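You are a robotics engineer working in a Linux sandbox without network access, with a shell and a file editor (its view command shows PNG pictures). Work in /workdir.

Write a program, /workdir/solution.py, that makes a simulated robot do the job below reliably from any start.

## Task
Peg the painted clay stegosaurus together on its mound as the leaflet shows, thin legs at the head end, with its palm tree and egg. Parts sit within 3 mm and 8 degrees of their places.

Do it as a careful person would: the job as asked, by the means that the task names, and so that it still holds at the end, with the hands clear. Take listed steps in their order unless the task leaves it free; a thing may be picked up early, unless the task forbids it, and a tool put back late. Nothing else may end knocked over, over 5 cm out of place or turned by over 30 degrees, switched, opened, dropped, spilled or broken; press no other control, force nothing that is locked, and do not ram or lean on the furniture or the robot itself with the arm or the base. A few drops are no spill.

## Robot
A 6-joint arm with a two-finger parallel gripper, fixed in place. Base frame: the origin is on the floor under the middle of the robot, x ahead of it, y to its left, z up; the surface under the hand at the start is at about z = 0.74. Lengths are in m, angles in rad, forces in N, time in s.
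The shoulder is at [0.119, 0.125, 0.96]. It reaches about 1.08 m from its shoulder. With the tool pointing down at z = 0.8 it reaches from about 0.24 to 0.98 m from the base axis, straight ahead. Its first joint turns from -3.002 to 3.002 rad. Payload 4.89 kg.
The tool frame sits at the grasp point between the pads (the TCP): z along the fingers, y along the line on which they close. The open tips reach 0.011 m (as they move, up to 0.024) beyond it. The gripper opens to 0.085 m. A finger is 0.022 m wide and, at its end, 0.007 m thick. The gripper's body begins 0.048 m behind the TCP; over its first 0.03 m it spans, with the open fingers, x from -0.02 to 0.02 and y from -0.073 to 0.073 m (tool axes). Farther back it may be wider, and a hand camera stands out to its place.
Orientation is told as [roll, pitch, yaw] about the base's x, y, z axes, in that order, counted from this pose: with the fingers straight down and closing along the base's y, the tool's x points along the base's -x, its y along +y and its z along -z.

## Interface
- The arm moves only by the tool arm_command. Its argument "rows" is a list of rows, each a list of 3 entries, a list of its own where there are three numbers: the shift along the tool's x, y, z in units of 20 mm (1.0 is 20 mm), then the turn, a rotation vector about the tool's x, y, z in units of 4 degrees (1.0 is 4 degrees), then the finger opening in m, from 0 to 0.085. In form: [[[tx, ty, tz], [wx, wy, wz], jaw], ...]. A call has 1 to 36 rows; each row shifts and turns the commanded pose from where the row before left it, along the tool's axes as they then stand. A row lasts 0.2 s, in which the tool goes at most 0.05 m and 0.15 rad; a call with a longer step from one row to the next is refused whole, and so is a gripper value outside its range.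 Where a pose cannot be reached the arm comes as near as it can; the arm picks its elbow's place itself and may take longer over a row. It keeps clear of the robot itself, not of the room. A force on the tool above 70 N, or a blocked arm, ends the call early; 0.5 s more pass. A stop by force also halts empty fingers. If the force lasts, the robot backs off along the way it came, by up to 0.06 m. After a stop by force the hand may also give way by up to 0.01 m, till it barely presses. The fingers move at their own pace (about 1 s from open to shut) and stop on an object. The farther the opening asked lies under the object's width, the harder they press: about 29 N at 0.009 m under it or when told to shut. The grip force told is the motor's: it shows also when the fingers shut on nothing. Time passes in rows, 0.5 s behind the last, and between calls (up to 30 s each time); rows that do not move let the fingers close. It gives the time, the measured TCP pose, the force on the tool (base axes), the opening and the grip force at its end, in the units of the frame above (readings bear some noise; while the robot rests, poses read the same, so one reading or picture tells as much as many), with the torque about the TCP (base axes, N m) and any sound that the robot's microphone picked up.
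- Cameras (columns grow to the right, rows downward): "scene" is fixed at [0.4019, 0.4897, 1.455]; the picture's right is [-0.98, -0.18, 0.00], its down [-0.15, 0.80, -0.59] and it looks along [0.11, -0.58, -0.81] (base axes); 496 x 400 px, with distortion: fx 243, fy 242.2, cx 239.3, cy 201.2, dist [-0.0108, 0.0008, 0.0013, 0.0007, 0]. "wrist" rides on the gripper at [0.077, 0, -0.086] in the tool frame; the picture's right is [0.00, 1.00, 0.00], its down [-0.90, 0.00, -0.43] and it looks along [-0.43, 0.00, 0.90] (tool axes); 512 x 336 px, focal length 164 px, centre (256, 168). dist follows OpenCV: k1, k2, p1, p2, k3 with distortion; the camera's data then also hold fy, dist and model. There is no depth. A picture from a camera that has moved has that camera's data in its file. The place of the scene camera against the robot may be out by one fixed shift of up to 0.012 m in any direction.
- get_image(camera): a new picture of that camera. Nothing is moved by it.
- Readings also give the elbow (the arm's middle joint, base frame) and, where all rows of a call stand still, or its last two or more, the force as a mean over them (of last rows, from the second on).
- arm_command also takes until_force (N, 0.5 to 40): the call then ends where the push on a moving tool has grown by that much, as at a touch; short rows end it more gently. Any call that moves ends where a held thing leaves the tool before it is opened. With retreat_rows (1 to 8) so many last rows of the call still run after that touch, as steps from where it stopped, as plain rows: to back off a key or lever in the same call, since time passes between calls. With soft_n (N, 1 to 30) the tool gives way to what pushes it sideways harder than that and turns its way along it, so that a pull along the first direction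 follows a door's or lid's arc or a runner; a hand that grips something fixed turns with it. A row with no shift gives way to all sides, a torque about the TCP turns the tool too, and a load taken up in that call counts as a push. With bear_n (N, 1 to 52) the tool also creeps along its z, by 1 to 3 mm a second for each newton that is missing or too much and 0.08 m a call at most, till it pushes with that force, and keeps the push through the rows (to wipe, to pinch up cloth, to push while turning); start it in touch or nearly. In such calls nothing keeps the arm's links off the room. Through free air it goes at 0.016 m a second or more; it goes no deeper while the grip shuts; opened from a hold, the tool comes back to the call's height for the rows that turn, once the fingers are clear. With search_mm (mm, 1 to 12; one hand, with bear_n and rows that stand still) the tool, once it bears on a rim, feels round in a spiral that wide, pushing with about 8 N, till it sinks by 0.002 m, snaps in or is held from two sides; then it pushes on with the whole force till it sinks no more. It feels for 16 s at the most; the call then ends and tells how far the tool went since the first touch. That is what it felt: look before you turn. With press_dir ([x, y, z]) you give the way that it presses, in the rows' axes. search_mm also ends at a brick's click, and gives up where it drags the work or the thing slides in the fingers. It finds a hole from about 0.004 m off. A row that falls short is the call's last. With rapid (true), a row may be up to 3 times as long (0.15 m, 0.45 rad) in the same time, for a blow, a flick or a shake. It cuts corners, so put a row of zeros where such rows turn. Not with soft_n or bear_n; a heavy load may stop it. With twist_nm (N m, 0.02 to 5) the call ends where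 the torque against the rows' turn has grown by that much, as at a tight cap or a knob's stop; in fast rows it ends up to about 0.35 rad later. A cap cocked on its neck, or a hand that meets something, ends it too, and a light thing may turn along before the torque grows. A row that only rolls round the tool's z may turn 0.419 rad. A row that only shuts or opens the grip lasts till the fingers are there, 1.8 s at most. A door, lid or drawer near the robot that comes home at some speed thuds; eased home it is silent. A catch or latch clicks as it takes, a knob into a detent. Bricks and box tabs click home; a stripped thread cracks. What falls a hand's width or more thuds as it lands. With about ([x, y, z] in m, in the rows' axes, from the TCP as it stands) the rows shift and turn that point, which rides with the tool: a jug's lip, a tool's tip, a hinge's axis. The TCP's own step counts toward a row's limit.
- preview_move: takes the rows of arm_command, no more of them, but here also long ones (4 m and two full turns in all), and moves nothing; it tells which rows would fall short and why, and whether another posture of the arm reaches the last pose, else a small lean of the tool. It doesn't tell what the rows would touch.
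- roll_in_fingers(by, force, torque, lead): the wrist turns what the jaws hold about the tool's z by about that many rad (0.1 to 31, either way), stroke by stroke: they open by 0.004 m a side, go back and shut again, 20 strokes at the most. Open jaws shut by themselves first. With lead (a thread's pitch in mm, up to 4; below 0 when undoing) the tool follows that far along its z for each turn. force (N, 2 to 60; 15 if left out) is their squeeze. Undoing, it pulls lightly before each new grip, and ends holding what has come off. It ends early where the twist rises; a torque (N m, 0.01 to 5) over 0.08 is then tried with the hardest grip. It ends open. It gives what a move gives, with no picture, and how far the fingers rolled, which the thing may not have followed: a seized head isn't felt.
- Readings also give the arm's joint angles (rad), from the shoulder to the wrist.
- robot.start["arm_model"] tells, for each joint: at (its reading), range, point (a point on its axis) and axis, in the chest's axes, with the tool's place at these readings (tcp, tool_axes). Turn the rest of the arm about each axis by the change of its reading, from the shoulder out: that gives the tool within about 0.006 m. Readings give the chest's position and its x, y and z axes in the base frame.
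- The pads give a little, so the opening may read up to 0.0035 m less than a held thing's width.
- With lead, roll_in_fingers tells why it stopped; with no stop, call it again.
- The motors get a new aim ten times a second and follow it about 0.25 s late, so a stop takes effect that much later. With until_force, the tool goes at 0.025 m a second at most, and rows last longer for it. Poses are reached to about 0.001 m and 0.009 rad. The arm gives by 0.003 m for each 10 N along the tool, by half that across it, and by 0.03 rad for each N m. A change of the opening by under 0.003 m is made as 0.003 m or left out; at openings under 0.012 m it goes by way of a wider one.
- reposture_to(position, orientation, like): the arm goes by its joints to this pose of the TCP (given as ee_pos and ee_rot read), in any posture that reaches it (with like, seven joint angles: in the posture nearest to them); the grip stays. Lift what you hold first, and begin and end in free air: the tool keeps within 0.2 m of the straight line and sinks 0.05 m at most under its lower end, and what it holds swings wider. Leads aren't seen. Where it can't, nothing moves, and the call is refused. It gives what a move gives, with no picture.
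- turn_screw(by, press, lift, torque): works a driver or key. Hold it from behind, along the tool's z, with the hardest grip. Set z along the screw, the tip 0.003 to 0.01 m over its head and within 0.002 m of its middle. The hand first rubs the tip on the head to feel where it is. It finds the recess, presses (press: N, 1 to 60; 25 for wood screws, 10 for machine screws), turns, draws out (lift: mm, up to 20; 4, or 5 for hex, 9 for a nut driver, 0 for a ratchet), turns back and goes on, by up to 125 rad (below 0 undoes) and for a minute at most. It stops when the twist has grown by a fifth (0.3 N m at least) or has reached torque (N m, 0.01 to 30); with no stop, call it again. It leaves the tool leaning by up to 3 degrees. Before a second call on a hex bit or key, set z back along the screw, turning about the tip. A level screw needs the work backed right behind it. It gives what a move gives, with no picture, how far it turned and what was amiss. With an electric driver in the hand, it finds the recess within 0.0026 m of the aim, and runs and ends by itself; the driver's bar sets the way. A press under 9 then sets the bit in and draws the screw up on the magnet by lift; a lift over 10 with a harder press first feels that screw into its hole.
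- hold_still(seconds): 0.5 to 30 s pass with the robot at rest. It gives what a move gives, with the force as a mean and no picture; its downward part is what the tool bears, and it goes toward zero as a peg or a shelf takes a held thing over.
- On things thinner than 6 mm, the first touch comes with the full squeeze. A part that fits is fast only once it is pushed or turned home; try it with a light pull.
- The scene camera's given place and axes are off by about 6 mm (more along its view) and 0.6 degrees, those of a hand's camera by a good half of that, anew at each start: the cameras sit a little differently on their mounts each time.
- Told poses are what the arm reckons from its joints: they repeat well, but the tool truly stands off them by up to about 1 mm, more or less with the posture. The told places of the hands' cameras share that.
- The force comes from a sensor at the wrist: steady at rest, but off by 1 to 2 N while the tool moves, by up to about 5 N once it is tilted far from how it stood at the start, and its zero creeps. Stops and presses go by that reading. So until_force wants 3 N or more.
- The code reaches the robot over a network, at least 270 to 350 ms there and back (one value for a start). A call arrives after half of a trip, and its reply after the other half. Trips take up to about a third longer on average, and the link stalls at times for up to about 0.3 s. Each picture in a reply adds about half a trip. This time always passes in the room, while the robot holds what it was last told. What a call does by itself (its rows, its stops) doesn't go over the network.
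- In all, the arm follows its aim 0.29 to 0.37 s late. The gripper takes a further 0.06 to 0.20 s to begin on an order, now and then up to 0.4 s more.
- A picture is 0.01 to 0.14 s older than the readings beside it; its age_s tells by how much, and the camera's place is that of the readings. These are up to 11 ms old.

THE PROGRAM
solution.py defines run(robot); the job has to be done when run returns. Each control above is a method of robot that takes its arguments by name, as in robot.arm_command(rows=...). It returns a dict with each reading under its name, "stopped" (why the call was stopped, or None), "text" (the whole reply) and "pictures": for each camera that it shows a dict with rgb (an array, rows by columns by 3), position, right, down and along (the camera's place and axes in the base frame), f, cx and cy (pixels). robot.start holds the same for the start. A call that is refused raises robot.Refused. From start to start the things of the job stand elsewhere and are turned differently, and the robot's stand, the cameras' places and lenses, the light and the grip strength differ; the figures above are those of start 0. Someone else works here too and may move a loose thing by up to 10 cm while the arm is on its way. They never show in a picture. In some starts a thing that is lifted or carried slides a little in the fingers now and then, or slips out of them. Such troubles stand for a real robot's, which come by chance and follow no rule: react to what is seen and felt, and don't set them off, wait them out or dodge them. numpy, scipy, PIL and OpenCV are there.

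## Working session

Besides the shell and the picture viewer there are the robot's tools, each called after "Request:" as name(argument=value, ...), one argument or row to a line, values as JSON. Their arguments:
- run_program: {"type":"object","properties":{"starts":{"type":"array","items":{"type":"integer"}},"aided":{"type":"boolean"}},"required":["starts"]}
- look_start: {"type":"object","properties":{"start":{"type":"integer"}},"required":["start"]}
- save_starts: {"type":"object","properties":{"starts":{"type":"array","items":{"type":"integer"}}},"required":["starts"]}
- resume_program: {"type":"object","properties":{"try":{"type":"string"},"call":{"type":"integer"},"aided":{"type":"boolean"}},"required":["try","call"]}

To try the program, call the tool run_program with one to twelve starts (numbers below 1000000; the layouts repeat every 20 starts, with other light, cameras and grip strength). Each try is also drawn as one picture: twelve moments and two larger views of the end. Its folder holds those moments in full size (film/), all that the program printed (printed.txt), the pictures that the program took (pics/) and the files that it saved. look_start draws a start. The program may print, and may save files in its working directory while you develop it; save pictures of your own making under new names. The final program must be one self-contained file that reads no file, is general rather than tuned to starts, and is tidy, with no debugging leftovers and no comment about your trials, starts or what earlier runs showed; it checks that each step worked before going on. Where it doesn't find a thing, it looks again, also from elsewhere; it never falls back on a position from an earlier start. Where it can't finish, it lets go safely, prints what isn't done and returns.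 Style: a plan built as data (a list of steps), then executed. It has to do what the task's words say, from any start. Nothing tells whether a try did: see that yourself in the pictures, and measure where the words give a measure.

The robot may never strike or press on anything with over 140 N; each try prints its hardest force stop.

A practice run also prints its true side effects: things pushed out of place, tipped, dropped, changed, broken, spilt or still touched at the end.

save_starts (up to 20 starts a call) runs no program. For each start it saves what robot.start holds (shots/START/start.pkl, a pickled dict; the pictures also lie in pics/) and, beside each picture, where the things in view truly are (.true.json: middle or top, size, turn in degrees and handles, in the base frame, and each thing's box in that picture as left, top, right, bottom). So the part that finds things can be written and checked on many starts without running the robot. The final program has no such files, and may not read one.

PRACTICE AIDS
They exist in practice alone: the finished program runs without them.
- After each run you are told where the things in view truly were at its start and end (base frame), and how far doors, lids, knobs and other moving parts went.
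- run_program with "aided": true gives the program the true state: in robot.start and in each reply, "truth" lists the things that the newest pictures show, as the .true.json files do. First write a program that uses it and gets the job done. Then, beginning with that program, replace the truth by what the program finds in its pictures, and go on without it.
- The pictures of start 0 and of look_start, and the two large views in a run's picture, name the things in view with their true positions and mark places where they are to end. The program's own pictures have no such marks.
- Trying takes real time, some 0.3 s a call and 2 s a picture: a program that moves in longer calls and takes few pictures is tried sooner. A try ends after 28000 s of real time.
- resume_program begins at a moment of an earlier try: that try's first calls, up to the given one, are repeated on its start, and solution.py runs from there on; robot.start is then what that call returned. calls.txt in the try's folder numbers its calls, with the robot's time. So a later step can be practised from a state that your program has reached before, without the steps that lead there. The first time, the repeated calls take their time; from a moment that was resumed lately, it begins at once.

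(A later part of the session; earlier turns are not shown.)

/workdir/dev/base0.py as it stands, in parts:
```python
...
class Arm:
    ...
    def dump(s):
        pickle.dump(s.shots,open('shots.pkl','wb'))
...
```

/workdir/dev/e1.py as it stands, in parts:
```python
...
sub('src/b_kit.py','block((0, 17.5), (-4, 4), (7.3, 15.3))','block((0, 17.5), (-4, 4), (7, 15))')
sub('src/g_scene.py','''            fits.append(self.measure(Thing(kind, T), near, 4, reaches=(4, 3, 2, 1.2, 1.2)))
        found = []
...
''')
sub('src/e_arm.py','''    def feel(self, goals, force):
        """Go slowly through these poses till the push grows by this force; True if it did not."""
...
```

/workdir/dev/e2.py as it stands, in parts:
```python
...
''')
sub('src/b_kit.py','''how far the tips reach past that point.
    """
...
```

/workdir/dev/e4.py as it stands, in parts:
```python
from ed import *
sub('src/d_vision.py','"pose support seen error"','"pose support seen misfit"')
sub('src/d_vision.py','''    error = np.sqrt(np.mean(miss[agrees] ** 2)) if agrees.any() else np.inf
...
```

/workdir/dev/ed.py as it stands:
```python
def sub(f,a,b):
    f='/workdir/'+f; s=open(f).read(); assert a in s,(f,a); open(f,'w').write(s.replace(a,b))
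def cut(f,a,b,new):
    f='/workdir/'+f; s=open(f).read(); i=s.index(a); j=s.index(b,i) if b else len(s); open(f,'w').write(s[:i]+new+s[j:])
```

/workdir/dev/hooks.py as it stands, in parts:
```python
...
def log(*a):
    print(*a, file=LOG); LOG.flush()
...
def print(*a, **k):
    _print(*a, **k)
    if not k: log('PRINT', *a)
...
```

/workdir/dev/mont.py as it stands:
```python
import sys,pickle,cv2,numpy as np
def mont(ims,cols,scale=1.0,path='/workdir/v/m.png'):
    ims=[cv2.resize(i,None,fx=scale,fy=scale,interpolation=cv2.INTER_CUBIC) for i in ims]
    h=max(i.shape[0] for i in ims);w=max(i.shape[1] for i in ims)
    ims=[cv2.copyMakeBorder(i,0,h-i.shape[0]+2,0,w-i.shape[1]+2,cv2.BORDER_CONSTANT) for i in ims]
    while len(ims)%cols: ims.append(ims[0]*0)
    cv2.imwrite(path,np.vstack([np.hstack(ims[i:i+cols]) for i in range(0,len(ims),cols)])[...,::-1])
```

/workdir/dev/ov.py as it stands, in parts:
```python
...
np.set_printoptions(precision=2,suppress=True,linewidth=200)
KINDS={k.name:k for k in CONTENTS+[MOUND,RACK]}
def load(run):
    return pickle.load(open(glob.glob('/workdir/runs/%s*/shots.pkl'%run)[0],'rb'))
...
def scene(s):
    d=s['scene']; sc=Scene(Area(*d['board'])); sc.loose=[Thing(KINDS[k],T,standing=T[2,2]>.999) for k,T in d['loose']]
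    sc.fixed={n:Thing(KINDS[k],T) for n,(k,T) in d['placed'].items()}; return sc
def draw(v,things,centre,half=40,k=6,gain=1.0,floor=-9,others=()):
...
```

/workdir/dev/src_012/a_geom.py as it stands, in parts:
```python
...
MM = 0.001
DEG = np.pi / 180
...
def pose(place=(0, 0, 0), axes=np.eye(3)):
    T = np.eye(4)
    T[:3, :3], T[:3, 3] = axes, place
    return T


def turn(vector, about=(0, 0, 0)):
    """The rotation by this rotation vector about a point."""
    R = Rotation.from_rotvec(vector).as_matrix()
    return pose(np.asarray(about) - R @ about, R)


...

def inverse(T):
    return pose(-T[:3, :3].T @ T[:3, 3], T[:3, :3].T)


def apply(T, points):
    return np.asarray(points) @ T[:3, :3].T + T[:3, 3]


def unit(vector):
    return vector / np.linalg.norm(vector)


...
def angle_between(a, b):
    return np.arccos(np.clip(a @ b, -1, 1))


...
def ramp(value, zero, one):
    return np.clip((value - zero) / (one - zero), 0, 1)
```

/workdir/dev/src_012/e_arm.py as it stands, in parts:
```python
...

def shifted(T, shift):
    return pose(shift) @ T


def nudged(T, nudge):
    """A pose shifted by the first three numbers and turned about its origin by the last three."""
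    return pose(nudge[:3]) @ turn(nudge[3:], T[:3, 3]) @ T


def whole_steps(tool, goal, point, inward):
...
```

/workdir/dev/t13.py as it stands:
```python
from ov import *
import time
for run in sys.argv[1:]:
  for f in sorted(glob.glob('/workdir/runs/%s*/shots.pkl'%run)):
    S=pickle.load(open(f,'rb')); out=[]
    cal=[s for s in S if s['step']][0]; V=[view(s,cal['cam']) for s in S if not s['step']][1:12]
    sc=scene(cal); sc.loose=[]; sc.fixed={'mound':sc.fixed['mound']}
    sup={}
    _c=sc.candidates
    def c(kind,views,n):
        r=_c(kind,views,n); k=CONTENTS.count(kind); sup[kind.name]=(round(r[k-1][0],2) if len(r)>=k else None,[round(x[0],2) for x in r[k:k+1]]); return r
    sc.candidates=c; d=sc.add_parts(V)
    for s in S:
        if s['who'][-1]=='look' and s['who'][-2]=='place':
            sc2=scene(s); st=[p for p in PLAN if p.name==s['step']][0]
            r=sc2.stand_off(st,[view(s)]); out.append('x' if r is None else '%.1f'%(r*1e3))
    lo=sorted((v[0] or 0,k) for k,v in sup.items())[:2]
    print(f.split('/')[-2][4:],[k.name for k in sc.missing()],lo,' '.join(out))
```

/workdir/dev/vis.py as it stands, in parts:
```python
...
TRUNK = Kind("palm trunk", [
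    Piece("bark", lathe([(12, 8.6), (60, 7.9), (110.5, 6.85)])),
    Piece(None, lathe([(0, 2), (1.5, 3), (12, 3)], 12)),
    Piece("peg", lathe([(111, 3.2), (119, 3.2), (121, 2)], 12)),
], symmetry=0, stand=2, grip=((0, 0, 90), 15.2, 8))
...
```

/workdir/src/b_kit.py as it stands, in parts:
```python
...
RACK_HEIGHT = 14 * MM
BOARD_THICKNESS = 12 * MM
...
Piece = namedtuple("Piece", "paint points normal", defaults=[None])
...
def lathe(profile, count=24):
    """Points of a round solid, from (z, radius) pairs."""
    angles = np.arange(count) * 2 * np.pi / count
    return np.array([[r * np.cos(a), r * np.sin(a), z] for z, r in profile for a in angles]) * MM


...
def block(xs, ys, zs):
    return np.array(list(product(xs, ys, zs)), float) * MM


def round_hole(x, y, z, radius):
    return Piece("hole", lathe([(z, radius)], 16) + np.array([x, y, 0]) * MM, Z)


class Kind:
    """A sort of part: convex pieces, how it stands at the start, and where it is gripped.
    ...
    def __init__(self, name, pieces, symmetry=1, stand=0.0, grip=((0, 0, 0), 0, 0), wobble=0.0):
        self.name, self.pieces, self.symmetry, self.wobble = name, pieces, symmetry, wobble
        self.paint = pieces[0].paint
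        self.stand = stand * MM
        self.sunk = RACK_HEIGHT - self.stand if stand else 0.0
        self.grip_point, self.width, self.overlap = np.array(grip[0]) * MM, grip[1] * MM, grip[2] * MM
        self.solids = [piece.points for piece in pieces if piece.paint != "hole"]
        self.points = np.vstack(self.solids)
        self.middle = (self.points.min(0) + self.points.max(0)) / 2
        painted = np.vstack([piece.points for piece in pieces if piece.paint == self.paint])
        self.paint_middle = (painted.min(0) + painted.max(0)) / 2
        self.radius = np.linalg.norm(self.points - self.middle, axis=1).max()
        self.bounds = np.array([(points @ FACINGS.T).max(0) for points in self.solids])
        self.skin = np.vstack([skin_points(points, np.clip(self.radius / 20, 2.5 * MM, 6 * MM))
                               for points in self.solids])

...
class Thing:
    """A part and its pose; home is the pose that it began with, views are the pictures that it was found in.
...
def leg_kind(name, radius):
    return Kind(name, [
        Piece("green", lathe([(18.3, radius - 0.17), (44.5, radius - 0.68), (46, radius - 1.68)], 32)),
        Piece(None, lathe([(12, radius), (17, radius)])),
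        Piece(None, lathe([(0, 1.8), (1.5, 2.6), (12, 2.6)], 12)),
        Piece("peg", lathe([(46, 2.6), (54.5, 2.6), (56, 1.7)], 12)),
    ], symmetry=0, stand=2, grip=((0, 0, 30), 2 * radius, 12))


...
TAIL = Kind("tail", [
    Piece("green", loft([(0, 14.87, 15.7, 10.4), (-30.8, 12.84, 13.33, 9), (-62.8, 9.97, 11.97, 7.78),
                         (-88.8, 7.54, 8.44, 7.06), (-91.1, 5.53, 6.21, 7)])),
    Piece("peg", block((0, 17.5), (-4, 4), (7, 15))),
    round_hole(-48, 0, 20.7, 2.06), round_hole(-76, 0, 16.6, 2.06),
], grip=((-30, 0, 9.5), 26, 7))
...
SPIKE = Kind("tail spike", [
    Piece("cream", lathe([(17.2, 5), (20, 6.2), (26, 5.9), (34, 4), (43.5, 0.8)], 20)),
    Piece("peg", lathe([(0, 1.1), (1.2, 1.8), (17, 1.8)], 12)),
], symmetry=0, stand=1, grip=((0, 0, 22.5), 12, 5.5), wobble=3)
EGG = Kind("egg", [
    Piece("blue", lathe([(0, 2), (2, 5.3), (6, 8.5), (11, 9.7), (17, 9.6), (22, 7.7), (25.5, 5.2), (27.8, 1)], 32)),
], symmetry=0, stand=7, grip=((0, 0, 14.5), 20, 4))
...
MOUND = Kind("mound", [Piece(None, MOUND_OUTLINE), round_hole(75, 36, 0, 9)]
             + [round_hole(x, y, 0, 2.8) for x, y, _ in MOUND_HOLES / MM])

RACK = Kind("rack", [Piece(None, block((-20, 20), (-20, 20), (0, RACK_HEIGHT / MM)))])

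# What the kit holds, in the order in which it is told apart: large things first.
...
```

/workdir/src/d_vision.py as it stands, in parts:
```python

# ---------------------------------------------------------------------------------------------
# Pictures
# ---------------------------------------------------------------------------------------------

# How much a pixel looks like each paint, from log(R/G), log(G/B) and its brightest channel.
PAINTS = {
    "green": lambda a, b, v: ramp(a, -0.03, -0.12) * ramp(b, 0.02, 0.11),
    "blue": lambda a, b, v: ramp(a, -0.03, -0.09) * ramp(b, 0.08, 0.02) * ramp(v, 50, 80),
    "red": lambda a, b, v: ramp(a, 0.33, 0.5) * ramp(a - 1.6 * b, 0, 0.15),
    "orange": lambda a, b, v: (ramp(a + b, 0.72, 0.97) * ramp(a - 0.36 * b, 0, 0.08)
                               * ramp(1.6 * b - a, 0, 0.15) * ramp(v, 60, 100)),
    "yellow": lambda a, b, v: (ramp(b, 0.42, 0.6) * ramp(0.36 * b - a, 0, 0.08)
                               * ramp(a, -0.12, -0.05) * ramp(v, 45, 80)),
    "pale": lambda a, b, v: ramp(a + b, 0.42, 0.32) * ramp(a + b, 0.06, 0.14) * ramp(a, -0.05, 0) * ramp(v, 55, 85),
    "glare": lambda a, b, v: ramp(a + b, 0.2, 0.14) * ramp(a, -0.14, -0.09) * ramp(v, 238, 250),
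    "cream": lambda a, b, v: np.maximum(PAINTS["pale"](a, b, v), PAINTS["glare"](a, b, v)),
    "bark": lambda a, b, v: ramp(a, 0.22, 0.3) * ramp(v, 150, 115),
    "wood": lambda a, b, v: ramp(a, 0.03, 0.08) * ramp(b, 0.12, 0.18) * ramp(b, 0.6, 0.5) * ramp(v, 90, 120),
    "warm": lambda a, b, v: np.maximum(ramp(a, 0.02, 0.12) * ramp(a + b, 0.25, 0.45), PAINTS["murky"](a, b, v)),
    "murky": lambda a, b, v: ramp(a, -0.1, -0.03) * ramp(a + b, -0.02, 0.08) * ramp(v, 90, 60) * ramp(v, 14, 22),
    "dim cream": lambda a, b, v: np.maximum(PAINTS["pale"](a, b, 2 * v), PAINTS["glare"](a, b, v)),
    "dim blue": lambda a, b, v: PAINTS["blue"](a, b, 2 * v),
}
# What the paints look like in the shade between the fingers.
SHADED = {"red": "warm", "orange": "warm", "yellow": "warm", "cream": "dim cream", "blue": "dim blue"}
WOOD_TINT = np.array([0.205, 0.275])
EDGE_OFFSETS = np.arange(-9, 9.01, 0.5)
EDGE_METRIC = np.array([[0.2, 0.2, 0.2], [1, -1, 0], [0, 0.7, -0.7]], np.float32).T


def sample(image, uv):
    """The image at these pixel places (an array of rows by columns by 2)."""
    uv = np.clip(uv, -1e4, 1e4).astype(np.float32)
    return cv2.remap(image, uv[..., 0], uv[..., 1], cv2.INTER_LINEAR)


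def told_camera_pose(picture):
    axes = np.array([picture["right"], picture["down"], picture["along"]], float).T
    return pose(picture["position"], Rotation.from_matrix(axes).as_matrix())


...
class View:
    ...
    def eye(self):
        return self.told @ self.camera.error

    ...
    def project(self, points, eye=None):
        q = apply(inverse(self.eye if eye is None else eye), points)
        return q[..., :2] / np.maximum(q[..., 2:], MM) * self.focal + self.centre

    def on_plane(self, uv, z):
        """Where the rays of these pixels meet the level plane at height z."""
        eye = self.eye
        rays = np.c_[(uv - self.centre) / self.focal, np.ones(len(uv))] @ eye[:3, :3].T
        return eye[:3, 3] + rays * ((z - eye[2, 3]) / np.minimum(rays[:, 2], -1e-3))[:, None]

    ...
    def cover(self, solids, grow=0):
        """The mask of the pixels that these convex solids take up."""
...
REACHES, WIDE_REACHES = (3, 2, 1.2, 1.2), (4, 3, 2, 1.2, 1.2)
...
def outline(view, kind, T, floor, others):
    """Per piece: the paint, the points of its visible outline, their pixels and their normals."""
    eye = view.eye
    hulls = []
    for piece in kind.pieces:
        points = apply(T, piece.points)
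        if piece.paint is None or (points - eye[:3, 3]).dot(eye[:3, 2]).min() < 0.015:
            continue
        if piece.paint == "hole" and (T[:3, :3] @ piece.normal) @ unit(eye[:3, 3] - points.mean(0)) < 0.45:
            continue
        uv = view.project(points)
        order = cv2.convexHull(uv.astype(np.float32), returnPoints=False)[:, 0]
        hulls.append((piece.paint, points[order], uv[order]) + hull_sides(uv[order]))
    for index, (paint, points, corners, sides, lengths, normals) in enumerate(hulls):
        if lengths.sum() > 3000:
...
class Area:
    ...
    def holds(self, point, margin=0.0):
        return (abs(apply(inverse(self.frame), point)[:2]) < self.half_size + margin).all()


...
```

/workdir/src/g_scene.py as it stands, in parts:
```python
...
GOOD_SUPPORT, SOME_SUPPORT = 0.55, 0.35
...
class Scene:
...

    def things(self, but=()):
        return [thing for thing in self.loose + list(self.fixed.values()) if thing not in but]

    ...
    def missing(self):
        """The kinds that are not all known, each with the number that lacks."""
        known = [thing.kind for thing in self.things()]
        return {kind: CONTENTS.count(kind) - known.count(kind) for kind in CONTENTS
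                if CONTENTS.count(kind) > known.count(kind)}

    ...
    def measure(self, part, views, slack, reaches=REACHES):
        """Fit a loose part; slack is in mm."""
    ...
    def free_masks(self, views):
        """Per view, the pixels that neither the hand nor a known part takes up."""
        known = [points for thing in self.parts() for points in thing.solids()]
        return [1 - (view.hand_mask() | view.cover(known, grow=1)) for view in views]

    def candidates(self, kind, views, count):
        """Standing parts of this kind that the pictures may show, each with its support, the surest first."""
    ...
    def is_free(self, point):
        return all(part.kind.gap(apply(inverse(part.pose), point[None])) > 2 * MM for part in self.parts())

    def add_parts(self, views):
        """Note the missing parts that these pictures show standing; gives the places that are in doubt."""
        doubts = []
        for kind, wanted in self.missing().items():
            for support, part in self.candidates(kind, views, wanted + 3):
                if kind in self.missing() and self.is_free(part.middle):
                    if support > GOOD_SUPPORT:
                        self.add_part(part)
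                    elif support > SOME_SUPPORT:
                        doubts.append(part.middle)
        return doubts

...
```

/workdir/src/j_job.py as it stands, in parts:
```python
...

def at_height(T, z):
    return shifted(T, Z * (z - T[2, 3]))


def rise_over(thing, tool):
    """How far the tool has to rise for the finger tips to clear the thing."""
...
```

View /workdir/v/a.png

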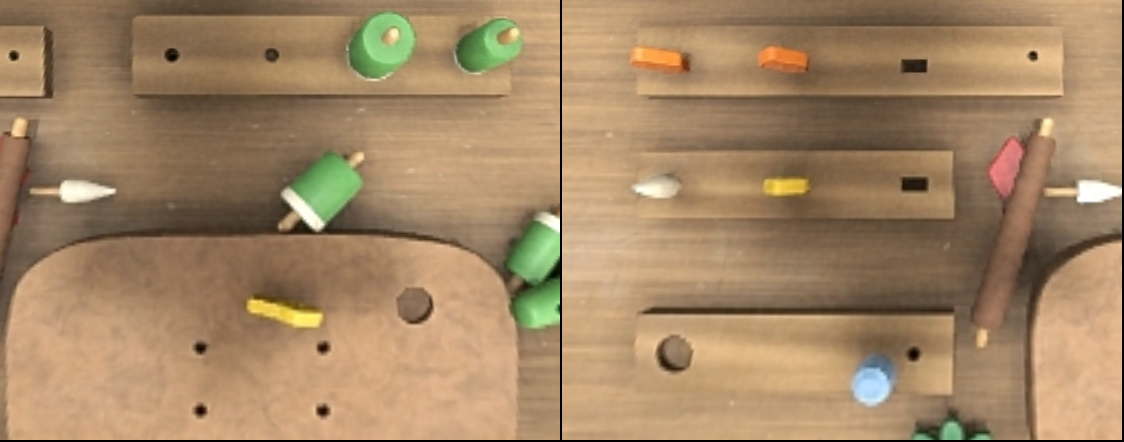

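```bash
cd /workdir/dev && python - <<'E'
from ov import *
st=pickle.load(open(sorted(glob.glob('/workdir/shots/*/start.pkl'))[0],'rb')); m=st['arm_model']
R=turn(Z*0.445)[:3,:3]
for p,a,r in zip(m['point'],m['axis'],m['range']): print(np.round(R@(np.array(p)-np.array(m['tcp'])),3),np.round(R@a,2),r)
E
python - <<'E'
from ed import *
sub('src/b_kit.py','''        Piece(None, lathe([(12, radius), (17, radius)])),
''','''        Piece("cuff", lathe([(12, radius), (17.5, radius)])),
''')
sub('src/b_kit.py','''RACK = Kind("rack", [Piece(None, block((-20, 20), (-20, 20), (0, RACK_HEIGHT / MM)))])
''','''
def rack_kind(slots):
    """The strip that holds parts of these kinds at these poses; its frame lies on its top."""
    places = np.array([T[:2, 3] for _, T in slots]) / MM
    pieces = [Piece(None, block(*zip(places.min(0) - 19, places.max(0) + 19), (-RACK_HEIGHT / MM, 0)))]
    for (kind, T), (x, y) in zip(slots, places):
        if kind.symmetry:
            pieces.append(Piece("hole", apply(at_height(T, 0), block((-6.5, 6.5), (-3.4, 3.4), [0])), Z))
        else:
            pieces.append(round_hole(x, y, 0, {SPIKE: 2.3, EGG: 9}.get(kind, 3.2)))
    return Kind("rack", pieces)

''')
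sub('src/e_arm.py','''def shifted(T, shift):
    return pose(shift) @ T


''','')
sub('src/j_job.py','''def at_height(T, z):
    return shifted(T, Z * (z - T[2, 3]))


''','')
sub('src/a_geom.py','''def inverse(T):''','''def shifted(T, shift):
    return pose(shift) @ T


def at_height(T, z):
    return shifted(T, Z * (z - T[2, 3]))


def inverse(T):''')
sub('src/d_vision.py','if piece.paint is None or (points','if piece.paint in (None, "cuff") or (points')
open('../src/d_vision.py','a').write('''

# ---------------------------------------------------------------------------------------------
# Making out a part that has fallen and may lie any way up
# ---------------------------------------------------------------------------------------------

def blobs(view, mask, kind, z):
    """The patches of a part's paint, as they fall on the plane at height z: places, pixels, and how well their
    size suits the part, from 0 to 1."""
    painted = cv2.morphologyEx((view.paint(kind.paint) * mask > 0.5).astype(np.uint8), cv2.MORPH_OPEN, np.ones((2, 2)))
    _, _, stats, pixels = cv2.connectedComponentsWithStats(painted)
    places = view.on_plane(pixels[1:], z)
    depths = apply(inverse(view.eye), places)[:, 2]
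    ratios = stats[1:, 4] * (depths / view.focal[0]) ** 2 / kind.painted_area
    return places, pixels[1:], ramp(ratios, 0.15, 0.5) * ramp(ratios, 4, 2)


def locate(kind, views, masks, near):
    """Where the rays to the part's paint meet, near this point; None if too few pictures show it."""
    normal, right, count = np.zeros((3, 3)), np.zeros(3), 0
    for view, mask in zip(views, masks):
        places, _, suits = blobs(view, mask, kind, near[2])
        scores = suits * ramp(np.linalg.norm(places - near, axis=1), 0.06, 0)
        if scores.max(initial=0) > 0:
            ray = unit(places[scores.argmax()] - view.eye[:3, 3])
            across = np.eye(3) - np.outer(ray, ray)
            normal, right, count = normal + across, right + across @ view.eye[:3, 3], count + 1
    return np.linalg.solve(normal, right) if count > 1 else None


def tumbles(kind):
    """Rotations that cover the ways in which a part may lie."""
    spins = np.arange(0, 360 / kind.symmetry, 45 if kind.symmetry < 8 else 22.5) if kind.symmetry else [0]
    angles = [(yaw, tilt, spin) for yaw in np.arange(0, 360, 22.5) for tilt in range(0, 181, 30)
              for spin in (spins if tilt % 180 else [0])]
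    return [pose(axes=R) for R in Rotation.from_euler("ZYZ", angles, degrees=True).as_matrix()]


def likeness(kind, T, views, masks):
    """How well a part at this pose covers the paint around it, from 0 to 1; a leg's cuff tells its foot."""
    shared, either, cuff = 0.0, 1e-9, 0.0
    for view, mask in zip(views, masks):
        middle = apply(T, kind.paint_middle)
        half = 1.3 * kind.paint_radius * view.focal[0] / np.linalg.norm(middle - view.eye[:3, 3]) + 3
        (left, top), (right, bottom) = np.clip(view.project(middle) + [[-half], [half]], 0, view.size).astype(int)
        window = np.s_[top:bottom, left:right]
        covers = [view.cover([apply(T, piece.points) for piece in kind.pieces if piece.paint == paint])[window]
                  * mask[window] for paint in (kind.paint, "cuff")]
        paint = view.paint(kind.paint)[window] * mask[window]
        shared, either = shared + (paint * covers[0]).sum(), either + np.maximum(paint, covers[0]).sum()
        cuff += ((view.paint("dim cream")[window] - 0.5) * (covers[1] > covers[0])).sum()
    return (shared + cuff) / either
''')
sub('src/b_kit.py','''        self.radius = np''','''        self.paint_radius = np.linalg.norm(painted - self.paint_middle, axis=1).max()
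        self.painted_area = ConvexHull(painted).area / 4
        self.radius = np''')
sub('src/g_scene.py','view.cover(known, grow=1)','view.cover(known, grow=1)')
cut('src/g_scene.py','    def add_parts(self, views):',None,'''    def add_standing(self, views):
        """Note the missing parts that these pictures show standing."""
        for kind, wanted in self.missing().items():
            for support, part in self.candidates(kind, views, wanted + 3):
                if support > GOOD_SUPPORT and kind in self.missing() and self.is_free(part.middle):
                    self.loose.append(part)

    def add_racks(self):
        """A rack runs along the board under each row of parts that stand sunk."""
        rows = {}
        for part in sorted(self.loose, key=lambda part: part.middle[0]):
            if part.standing and part.kind.stand:
                T = inverse(shifted(self.board.frame, Z * RACK_HEIGHT)) @ part.pose
                rows.setdefault(next((x for x in rows if abs(x - T[0, 3]) < 0.015), T[0, 3]), []).append((part.kind, T))
        for number, slots in enumerate(rows.values()):
            self.fixed[f"rack {number}"] = Thing(rack_kind(slots), shifted(self.board.frame, Z * RACK_HEIGHT))

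    def suspects(self, kind, views):
        """Places on and around the board where the pictures show unexplained paint of this kind, the likeliest first."""
        places, suits = [], []
        for view, mask in zip(views, self.free_masks(views)):
            for place, _, suit in zip(*blobs(view, mask, kind, self.floor + 0.01)):
                x, y, _ = apply(inverse(self.board.frame), place)
                depth, length = self.board.half_size
                if suit > 0 and -depth - 0.2 < x < depth + 0.04 and abs(y) < length + 0.15:
                    places.append(place)
                    suits.append(suit)
        places, suits, found = np.array(places).reshape(-1, 3), np.array(suits), []
        near = np.linalg.norm(places[:, None] - places, axis=2) < 0.035
        while suits.any():
            group = near[(near @ suits).argmax()] * suits
            found.append(group @ places / group.sum())
            suits = suits * (group == 0)
        return found

    def make_out(self, kind, views, near):
        """The part of this kind that close pictures show near a point, any way up, and its likeness."""
        masks = self.free_masks(views)
        middle = locate(kind, views, masks, near)
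        if middle is None:
            return 0.0, None
        guesses = [pose(middle) @ R @ pose(-kind.paint_middle) for R in tumbles(kind)]
        guesses.sort(key=lambda T: -likeness(kind, T, views, masks))
        parts = [Thing(kind, T, views) for T in guesses[:12]]
        standing = [part for support, part in self.candidates(kind, views, 3) if support > GOOD_SUPPORT]
        for part, slack in product(parts, (5, 3)):
            part.pose = self.measure(part, views, slack, WIDE_REACHES).pose
        scores = [0.5 * (likeness(kind, part.pose, views, masks) + self.measure(part, views, 1, REACHES[2:]).support)
                  + 0.03 * part.standing for part in parts + standing]
        return max(zip(scores, parts + standing), key=lambda item: item[0])
''')
sub('dev/ov.py','CONTENTS+[MOUND,RACK]','CONTENTS+[MOUND]')
sub('dev/ov.py',"for n,(k,T) in d['placed'].items()}","for n,(k,T) in d['placed'].items() if k!='rack'}")
E
bash lib.sh; cat > t18.py <<'E'
from ov import *
import time,ast,re
def kind_of(n):
    return [k for k in KINDS.values() if all(w in n for w in k.name.split())and not(k is TAIL and 'spike' in n)][0]
ims=[]; OUT={}
for r in sys.argv[1:] or ('014_start13','014_start33','014_start28'):
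    S=load(r); L=open('/workdir/runs/%s/log.txt'%r).read(); n=int(re.search(r'SCANNED (\d+)',L).group(1))
    F=[(int(a),ast.literal_eval(b)) for a,b in re.findall(r'FALLEN (\d+) (.*)',L)]
    sc0=scene([s for s in S if s['step']][0]); sc0.add_racks(); sc=scene(S[n-1]); sc.fixed=sc0.fixed
    scan=[view(s) for s in S[n-5:n]]
    for i,t in sorted(F,key=lambda f:-kind_of(f[1]['name']).painted_area):
        k=kind_of(t['name']); c=np.array(t['centre']); t0=time.time()
        sus=sc.suspects(k,scan); d=[np.linalg.norm((p-c)[:2]) for p in sus]; rank=int(np.argmin(d)) if d else None
        V=[view(s) for s in S[i:i+3]]; score,p=sc.make_out(k,V,sus[rank] if d and min(d)<.04 else c)
        print(r[-2:],'%-12s rank %s/%d d%.0f'%(k.name,rank,len(d),min(d,default=9)*1e3),'score %.2f'%score,p and (np.round((p.middle-c)*1e3).astype(int).tolist(),'tilt %.0f/%d'%(angle_between(p.pose[:3,2],Z)/DEG,t['tilt']),'S' if p.standing else ''),'%.0fs'%(time.time()-t0))
        if p:
            sc.loose.append(p); h=int(np.clip(k.radius*1100,18,50)); ims.append(cv2.resize(draw(V[1],[p],p.middle,half=h,k=4),(150,150),interpolation=cv2.INTER_AREA))
    OUT[r]=sc
mont(ims,10,1,'/workdir/v/a.png'); pickle.dump({r:[(p.kind.name,p.pose) for p in sc.loose if not p.standing or p.views] for r,sc in OUT.items()},open('fallen.pkl','wb'))
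E
python t18.py
```

```text
[-0.41 -0.13 -0.08] [0. 0. 1.] [-2.96706, 2.96706]
[-0.41  0.   -0.08] [-0.  1.  0.] [-1.65806, 1.95477]
[-0.41  0.   -0.08] [0. 0. 0.] [0.0, 0.0]
[-0.48 -0.13  0.34] [-0.  1.  0.] [0.03491, 2.86234]
[-0.1  -0.13  0.24] [ 0. -1.  0.] [-1.15192, 4.76475]
[-0.1   0.    0.24] [-1. -0.  0.] [-2.96706, 2.96706]
[-0.    0.    0.14] [-0. -0. -1.] [-3.05433, 3.05433]
13 tail         rank 1/5 d8 score 0.86 ([1, 1, 2], 'tilt 1/0', '') 2s
13 head         rank 3/4 d6 score 0.96 ([-1, 0, 1], 'tilt 0/0', 'S') 2s
13 palm crown   rank 1/3 d6 score 0.94 ([0, 0, 1], 'tilt 24/25', '') 5s
13 palm trunk   rank 3/5 d204 score 0.00 None 0s
13 thick leg    rank 0/2 d1 score 0.90 ([-1, 1, 1], 'tilt 94/91', '') 1s
13 red plate    rank 0/1 d4 score 0.90 ([1, 1, 1], 'tilt 88/90', '') 1s
13 thin leg     rank 0/1 d4 score 0.87 ([0, 0, 2], 'tilt 0/0', 'S') 1s
13 egg          rank 0/1 d7 score 0.91 ([0, 0, 0], 'tilt 81/81', '') 1s
13 yellow plate rank 0/2 d7 score 0.81 ([1, 0, 4], 'tilt 84/90', '') 2s
13 tail spike   rank 1/29 d9 score 0.90 ([1, 0, 1], 'tilt 90/93', '') 1s
33 tail         rank 3/7 d2 score 0.96 ([0, 0, 0], 'tilt 154/147', '') 2s
33 head         rank 2/5 d7 score 0.94 ([0, 0, 0], 'tilt 0/0', 'S') 3s
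33 palm crown   rank 1/4 d3 score 0.94 ([1, -1, 0], 'tilt 157/156', '') 5s
33 palm trunk   rank 0/9 d18 score 0.48 ([0, 0, 2], 'tilt 93/91', '') 2s
33 thick leg    rank 0/3 d3 score 0.87 ([0, 0, 1], 'tilt 93/91', '') 1s
33 red plate    rank 0/1 d7 score 0.87 ([1, -1, 1], 'tilt 61/64', '') 2s
33 thin leg     rank 0/3 d14 score 0.81 ([0, 0, 0], 'tilt 1/0', '') 1s
33 egg          rank 0/1 d1 score 0.88 ([-1, -1, 1], 'tilt 88/87', '') 1s
33 yellow plate rank 0/4 d1 score 0.79 ([1, 0, 0], 'tilt 77/80', '') 2s
33 tail spike   rank 0/18 d4 score 0.91 ([0, 0, 1], 'tilt 93/93', '') 2s
28 tail         rank 2/4 d5 score 0.85 ([0, -1, -8], 'tilt 172/13', '') 2s
28 head         rank 3/4 d6 score 0.89 ([-1, 2, -5], 'tilt 164/54', '') 2s
28 palm crown   rank 1/3 d3 score 0.95 ([0, 0, 0], 'tilt 0/0', 'S') 5s
28 palm trunk   rank 0/10 d6 score 0.36 ([-11, 3, 1], 'tilt 84/85', '') 2s
28 thick leg    rank 0/2 d6 score 0.95 ([0, 1, 0], 'tilt 88/91', '') 1s
28 red plate    rank 0/1 d9 score 0.64 ([-9, -3, -6], 'tilt 7/88', '') 2s
28 thin leg     rank 0/1 d4 score 0.81 ([0, 0, -1], 'tilt 84/91', '') 1s
28 egg          rank 0/1 d13 score 0.86 ([-1, 0, 3], 'tilt 5/180', '') 1s
28 yellow plate rank 0/2 d7 score 0.84 ([0, 1, -1], 'tilt 76/80', '') 2s
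28 tail spike   rank 0/24 d10 score 0.84 ([-1, 0, 1], 'tilt 104/93', '') 2s
```

View /workdir/v/a.png

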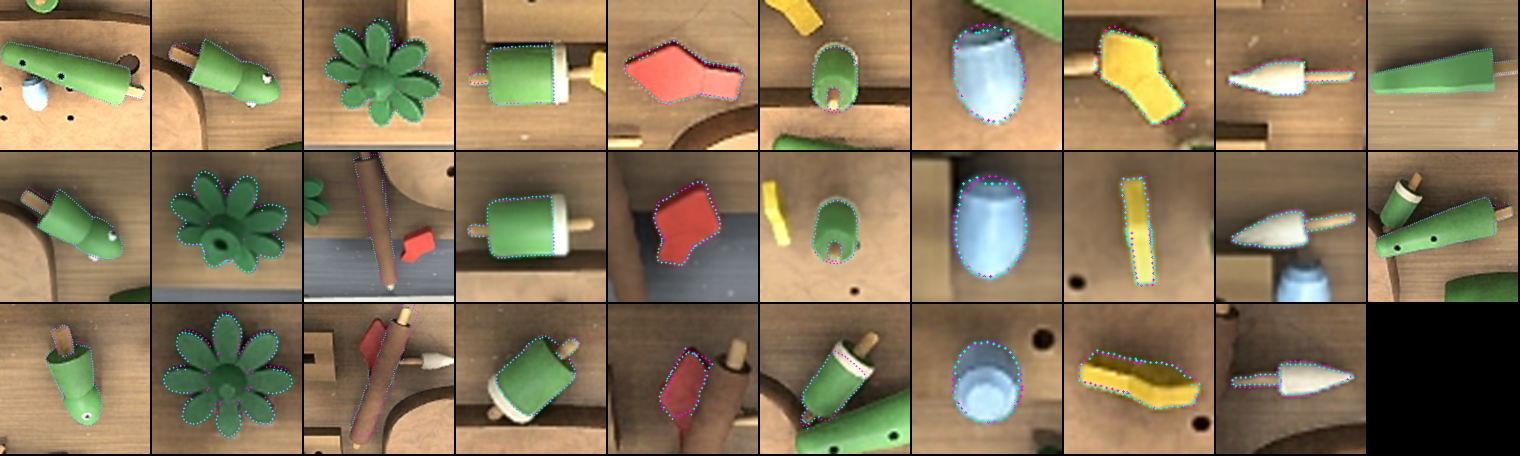

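```bash
cd /workdir/dev && cat > t19.py <<'E'
from ov import *
import ast,re
Fa=pickle.load(open('fallen.pkl','rb')); ims=[]
for r in ('014_start13','014_start33','014_start28'):
    S=load(r); L=open('/workdir/runs/%s/log.txt'%r).read()
    F=[(int(a),ast.literal_eval(b)) for a,b in re.findall(r'FALLEN (\d+) (.*)',L)]
    for i,t in F:
        if 'egg' in t['name'] and t['tilt']<100:
            T=[T for k,T in Fa[r] if k=='egg'][0]; print('egg',T[:3,2])
            for j in (0,1,2):
                v=view(S[i+j]); c=np.array(t['centre']); ax=T[:3,2]; side=unit(np.cross(ax,v.eye[:3,3]-c))
                g=np.arange(-18,18,.125)*MM; P=c+g[::-1,None,None]*ax+g[None,:,None]*side
                im=sample(v.rgb,v.project(P)).astype(np.uint8).copy()
                for z,rad in [(0,5.5),(4,6.5),(8,8.7),(12,9.7),(17,9.6),(22,7.7),(25.5,5.2),(27.8,1)]:
                    for s in (-1,1): cv2.circle(im,(int(144+s*rad*8),int(144-(z-13.7)*8)),1,(255,0,0),-1)
                if abs(ax@unit(v.eye[:3,3]-c))<.3: ims.append(im)
        if 'trunk' in t['name'] and t['centre'][0]<.85:
            v=view(S[i+1]); T=[T for k,T in Fa[r] if k=='palm trunk'][0]; m=cv2.erode(v.cover([apply(T,TRUNK.pieces[0].points)]),np.ones((5,5)))>0
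            ring=(v.cover([apply(T,TRUNK.pieces[0].points)],grow=14)>v.cover([apply(T,TRUNK.pieces[0].points)],grow=4))&(v.chroma[...,0]>.1)
            for nm,mm in (('trunk',m),('around',ring)):
                c=v.chroma[mm]-v.camera.tint; print(r,nm,'a',np.percentile(c[:,0],[5,50,95]),'a-b',np.percentile(c[:,0]-c[:,1],[5,50,95]),'v',np.percentile(v.bright[mm],[5,50,95]))
mont(ims[:4],4,1,'/workdir/v/a.png')
E
python t19.py
```

```text
egg [0.96 0.22 0.16]
014_start33 trunk a [0.28 0.3  0.32] a-b [0.01 0.03 0.05] v [ 83.68 122.61 163.28]
014_start33 around a [0.2  0.22 0.87] a-b [-0.08 -0.06  0.72] v [ 82.09 115.13 229.59]
egg [-1.    0.03  0.03]
014_start28 trunk a [0.19 0.31 0.33] a-b [-0.14  0.03  0.06] v [112.91 139.91 225.74]
014_start28 around a [0.18 0.21 0.67] a-b [-0.11 -0.05  0.52] v [ 70.21 137.46 219.6 ]
```

View /workdir/v/a.png

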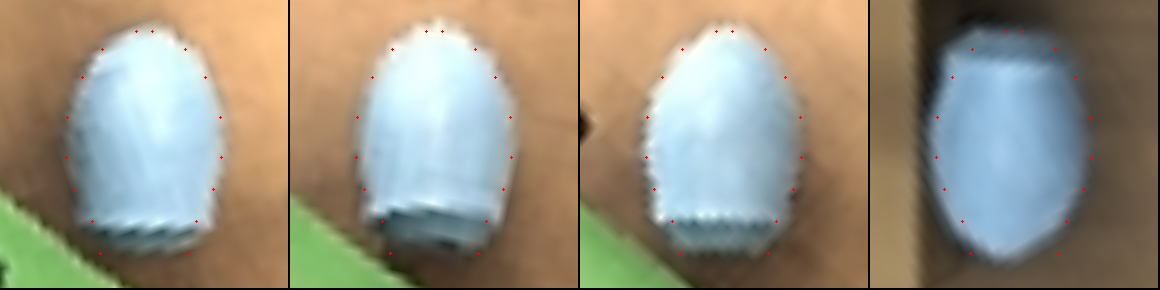

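```bash
cd /workdir/dev && python - <<'E'
from ed import *
sub('src/b_kit.py','[(0, 2), (2, 5.3), (6, 8.5), (11, 9.7), (17, 9.6), (22, 7.7), (25.5, 5.2), (27.8, 1)]','[(0, 6), (3.5, 8), (11, 9.7), (17, 9.6), (22, 7.7), (25.5, 5), (27.8, 1)]')
sub('src/d_vision.py','''lambda a, b, v: ramp(a, 0.22, 0.3) * ramp(v, 150, 115),''','''lambda a, b, v: (ramp(a, 0.22, 0.28) * ramp(a, 0.65, 0.5) * ramp(a - b, -0.08, -0.02)
                             * ramp(v - 700 * np.clip(a - b, -0.02, 0.04), 165, 130)),''')
cut('src/g_scene.py','        guesses = [pose(middle) @ R @ pose(-kind.paint_middle) for R in tumbles(kind)]',None,'''        parts = []
        for rotations in tumbles(kind):
            guesses = [pose(middle) @ R @ pose(-kind.paint_middle) for R in rotations]
            guesses.sort(key=lambda T: -likeness(kind, T, views, masks))
            parts += [Thing(kind, T, views) for T in guesses[:4]]
        for part, slack in product(parts, (5, 3)):
            part.pose = self.measure(part, views, slack, WIDE_REACHES).pose
        parts += [part for support, part in self.candidates(kind, views, 3) if support > GOOD_SUPPORT]

        def score(part):
            seen = likeness(kind, part.pose, views, masks) + self.measure(part, views, 1, REACHES[2:]).support
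            sunk = self.ground_level(part.middle) - apply(part.pose, kind.points)[:, 2].min()
            return seen / 2 - 0.2 * ramp(sunk, 2 * MM, 8 * MM) + 0.02 * part.pose[2, 2] + 0.03 * part.standing

        return max(((score(part), part) for part in parts), key=lambda item: item[0])
''')
sub('src/g_scene.py','''    def things(self, but=()):''','''    def ground_level(self, point):
        return self.floor if self.board.holds(point, -0.01) else self.floor - BOARD_THICKNESS

    def things(self, but=()):''')
cut('src/d_vision.py','def tumbles(kind):','def likeness','''def tumbles(kind):
    """Rotations that cover the ways in which a part may lie, in groups of equal tilt."""
    spins = np.arange(0, 360 / kind.symmetry, 45 if kind.symmetry < 8 else 22.5) if kind.symmetry else [0]
    for tilt in range(0, 181, 30):
        angles = list(product(np.arange(0, 360, 22.5), [tilt], spins if tilt % 180 else [0]))
        yield [pose(axes=R) for R in Rotation.from_euler("ZYZ", angles, degrees=True).as_matrix()]


''')
sub('dev/t13.py','sc.add_parts(V)','sc.add_standing(V)')
sub('dev/t13.py',"lo=sorted((v[0] or 0,k) for k,v in sup.items())[:2]","lo=[float(sup[k][0] or 0) for k in ('palm trunk','egg')]; out=out[-3:]")
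E
bash lib.sh; python t18.py | grep -E "trunk|egg|28 (tail|head|red)|33 tail"; python t13.py 012 | grep -v -E "start1[69]"
```

```text
13 palm trunk   rank None/0 d9000 score 0.68 ([0, 1, 1], 'tilt 92/91', '') 3s
13 egg          rank 0/1 d7 score 0.89 ([1, 0, 0], 'tilt 82/81', '') 2s
33 tail         rank 3/7 d2 score 0.94 ([0, 0, 0], 'tilt 154/147', '') 4s
33 palm trunk   rank 0/2 d8 score 0.67 ([0, 0, 0], 'tilt 90/91', '') 3s
33 egg          rank 0/1 d1 score 0.87 ([1, -1, 1], 'tilt 98/87', '') 2s
33 tail spike   rank 0/18 d4 score 0.92 ([0, 0, 1], 'tilt 93/93', '') 4s
28 tail         rank 2/4 d5 score 0.90 ([0, 1, 0], 'tilt 13/13', '') 5s
28 head         rank 3/4 d6 score 0.95 ([-1, 1, -1], 'tilt 53/54', '') 5s
28 palm trunk   rank 0/1 d3 score 0.67 ([-1, 0, 0], 'tilt 84/85', '') 3s
28 red plate    rank 0/1 d8 score 0.93 ([0, 0, -1], 'tilt 85/88', '') 3s
28 egg          rank 0/1 d13 score 0.89 ([-1, 0, 3], 'tilt 7/180', '') 2s
28 tail spike   rank 0/24 d10 score 0.84 ([-1, 0, 1], 'tilt 104/93', '') 4s
start10 [] [0.81, 0.91] 0.0 0.8 0.9
start11 [] [0.85, 0.97] 0.1 -0.6 0.6
start12 [] [0.89, 0.91] -0.3 0.7 0.9
start13 [] [0.8, 0.74] -0.3 1.7 0.9
start14 [] [0.89, 0.86] 0.2 0.8 0.7
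start15 [] [0.86, 1.0] 0.6 1.4 0.8
start17 [] [0.88, 0.94] -0.1 0.8 0.6
start18 [] [0.83, 1.0] 0.2 -0.3 1.0
start21 [] [0.74, 1.0] 1.1 x -0.6
start41 [] [0.76, 1.0] 0.2 x -0.9
```

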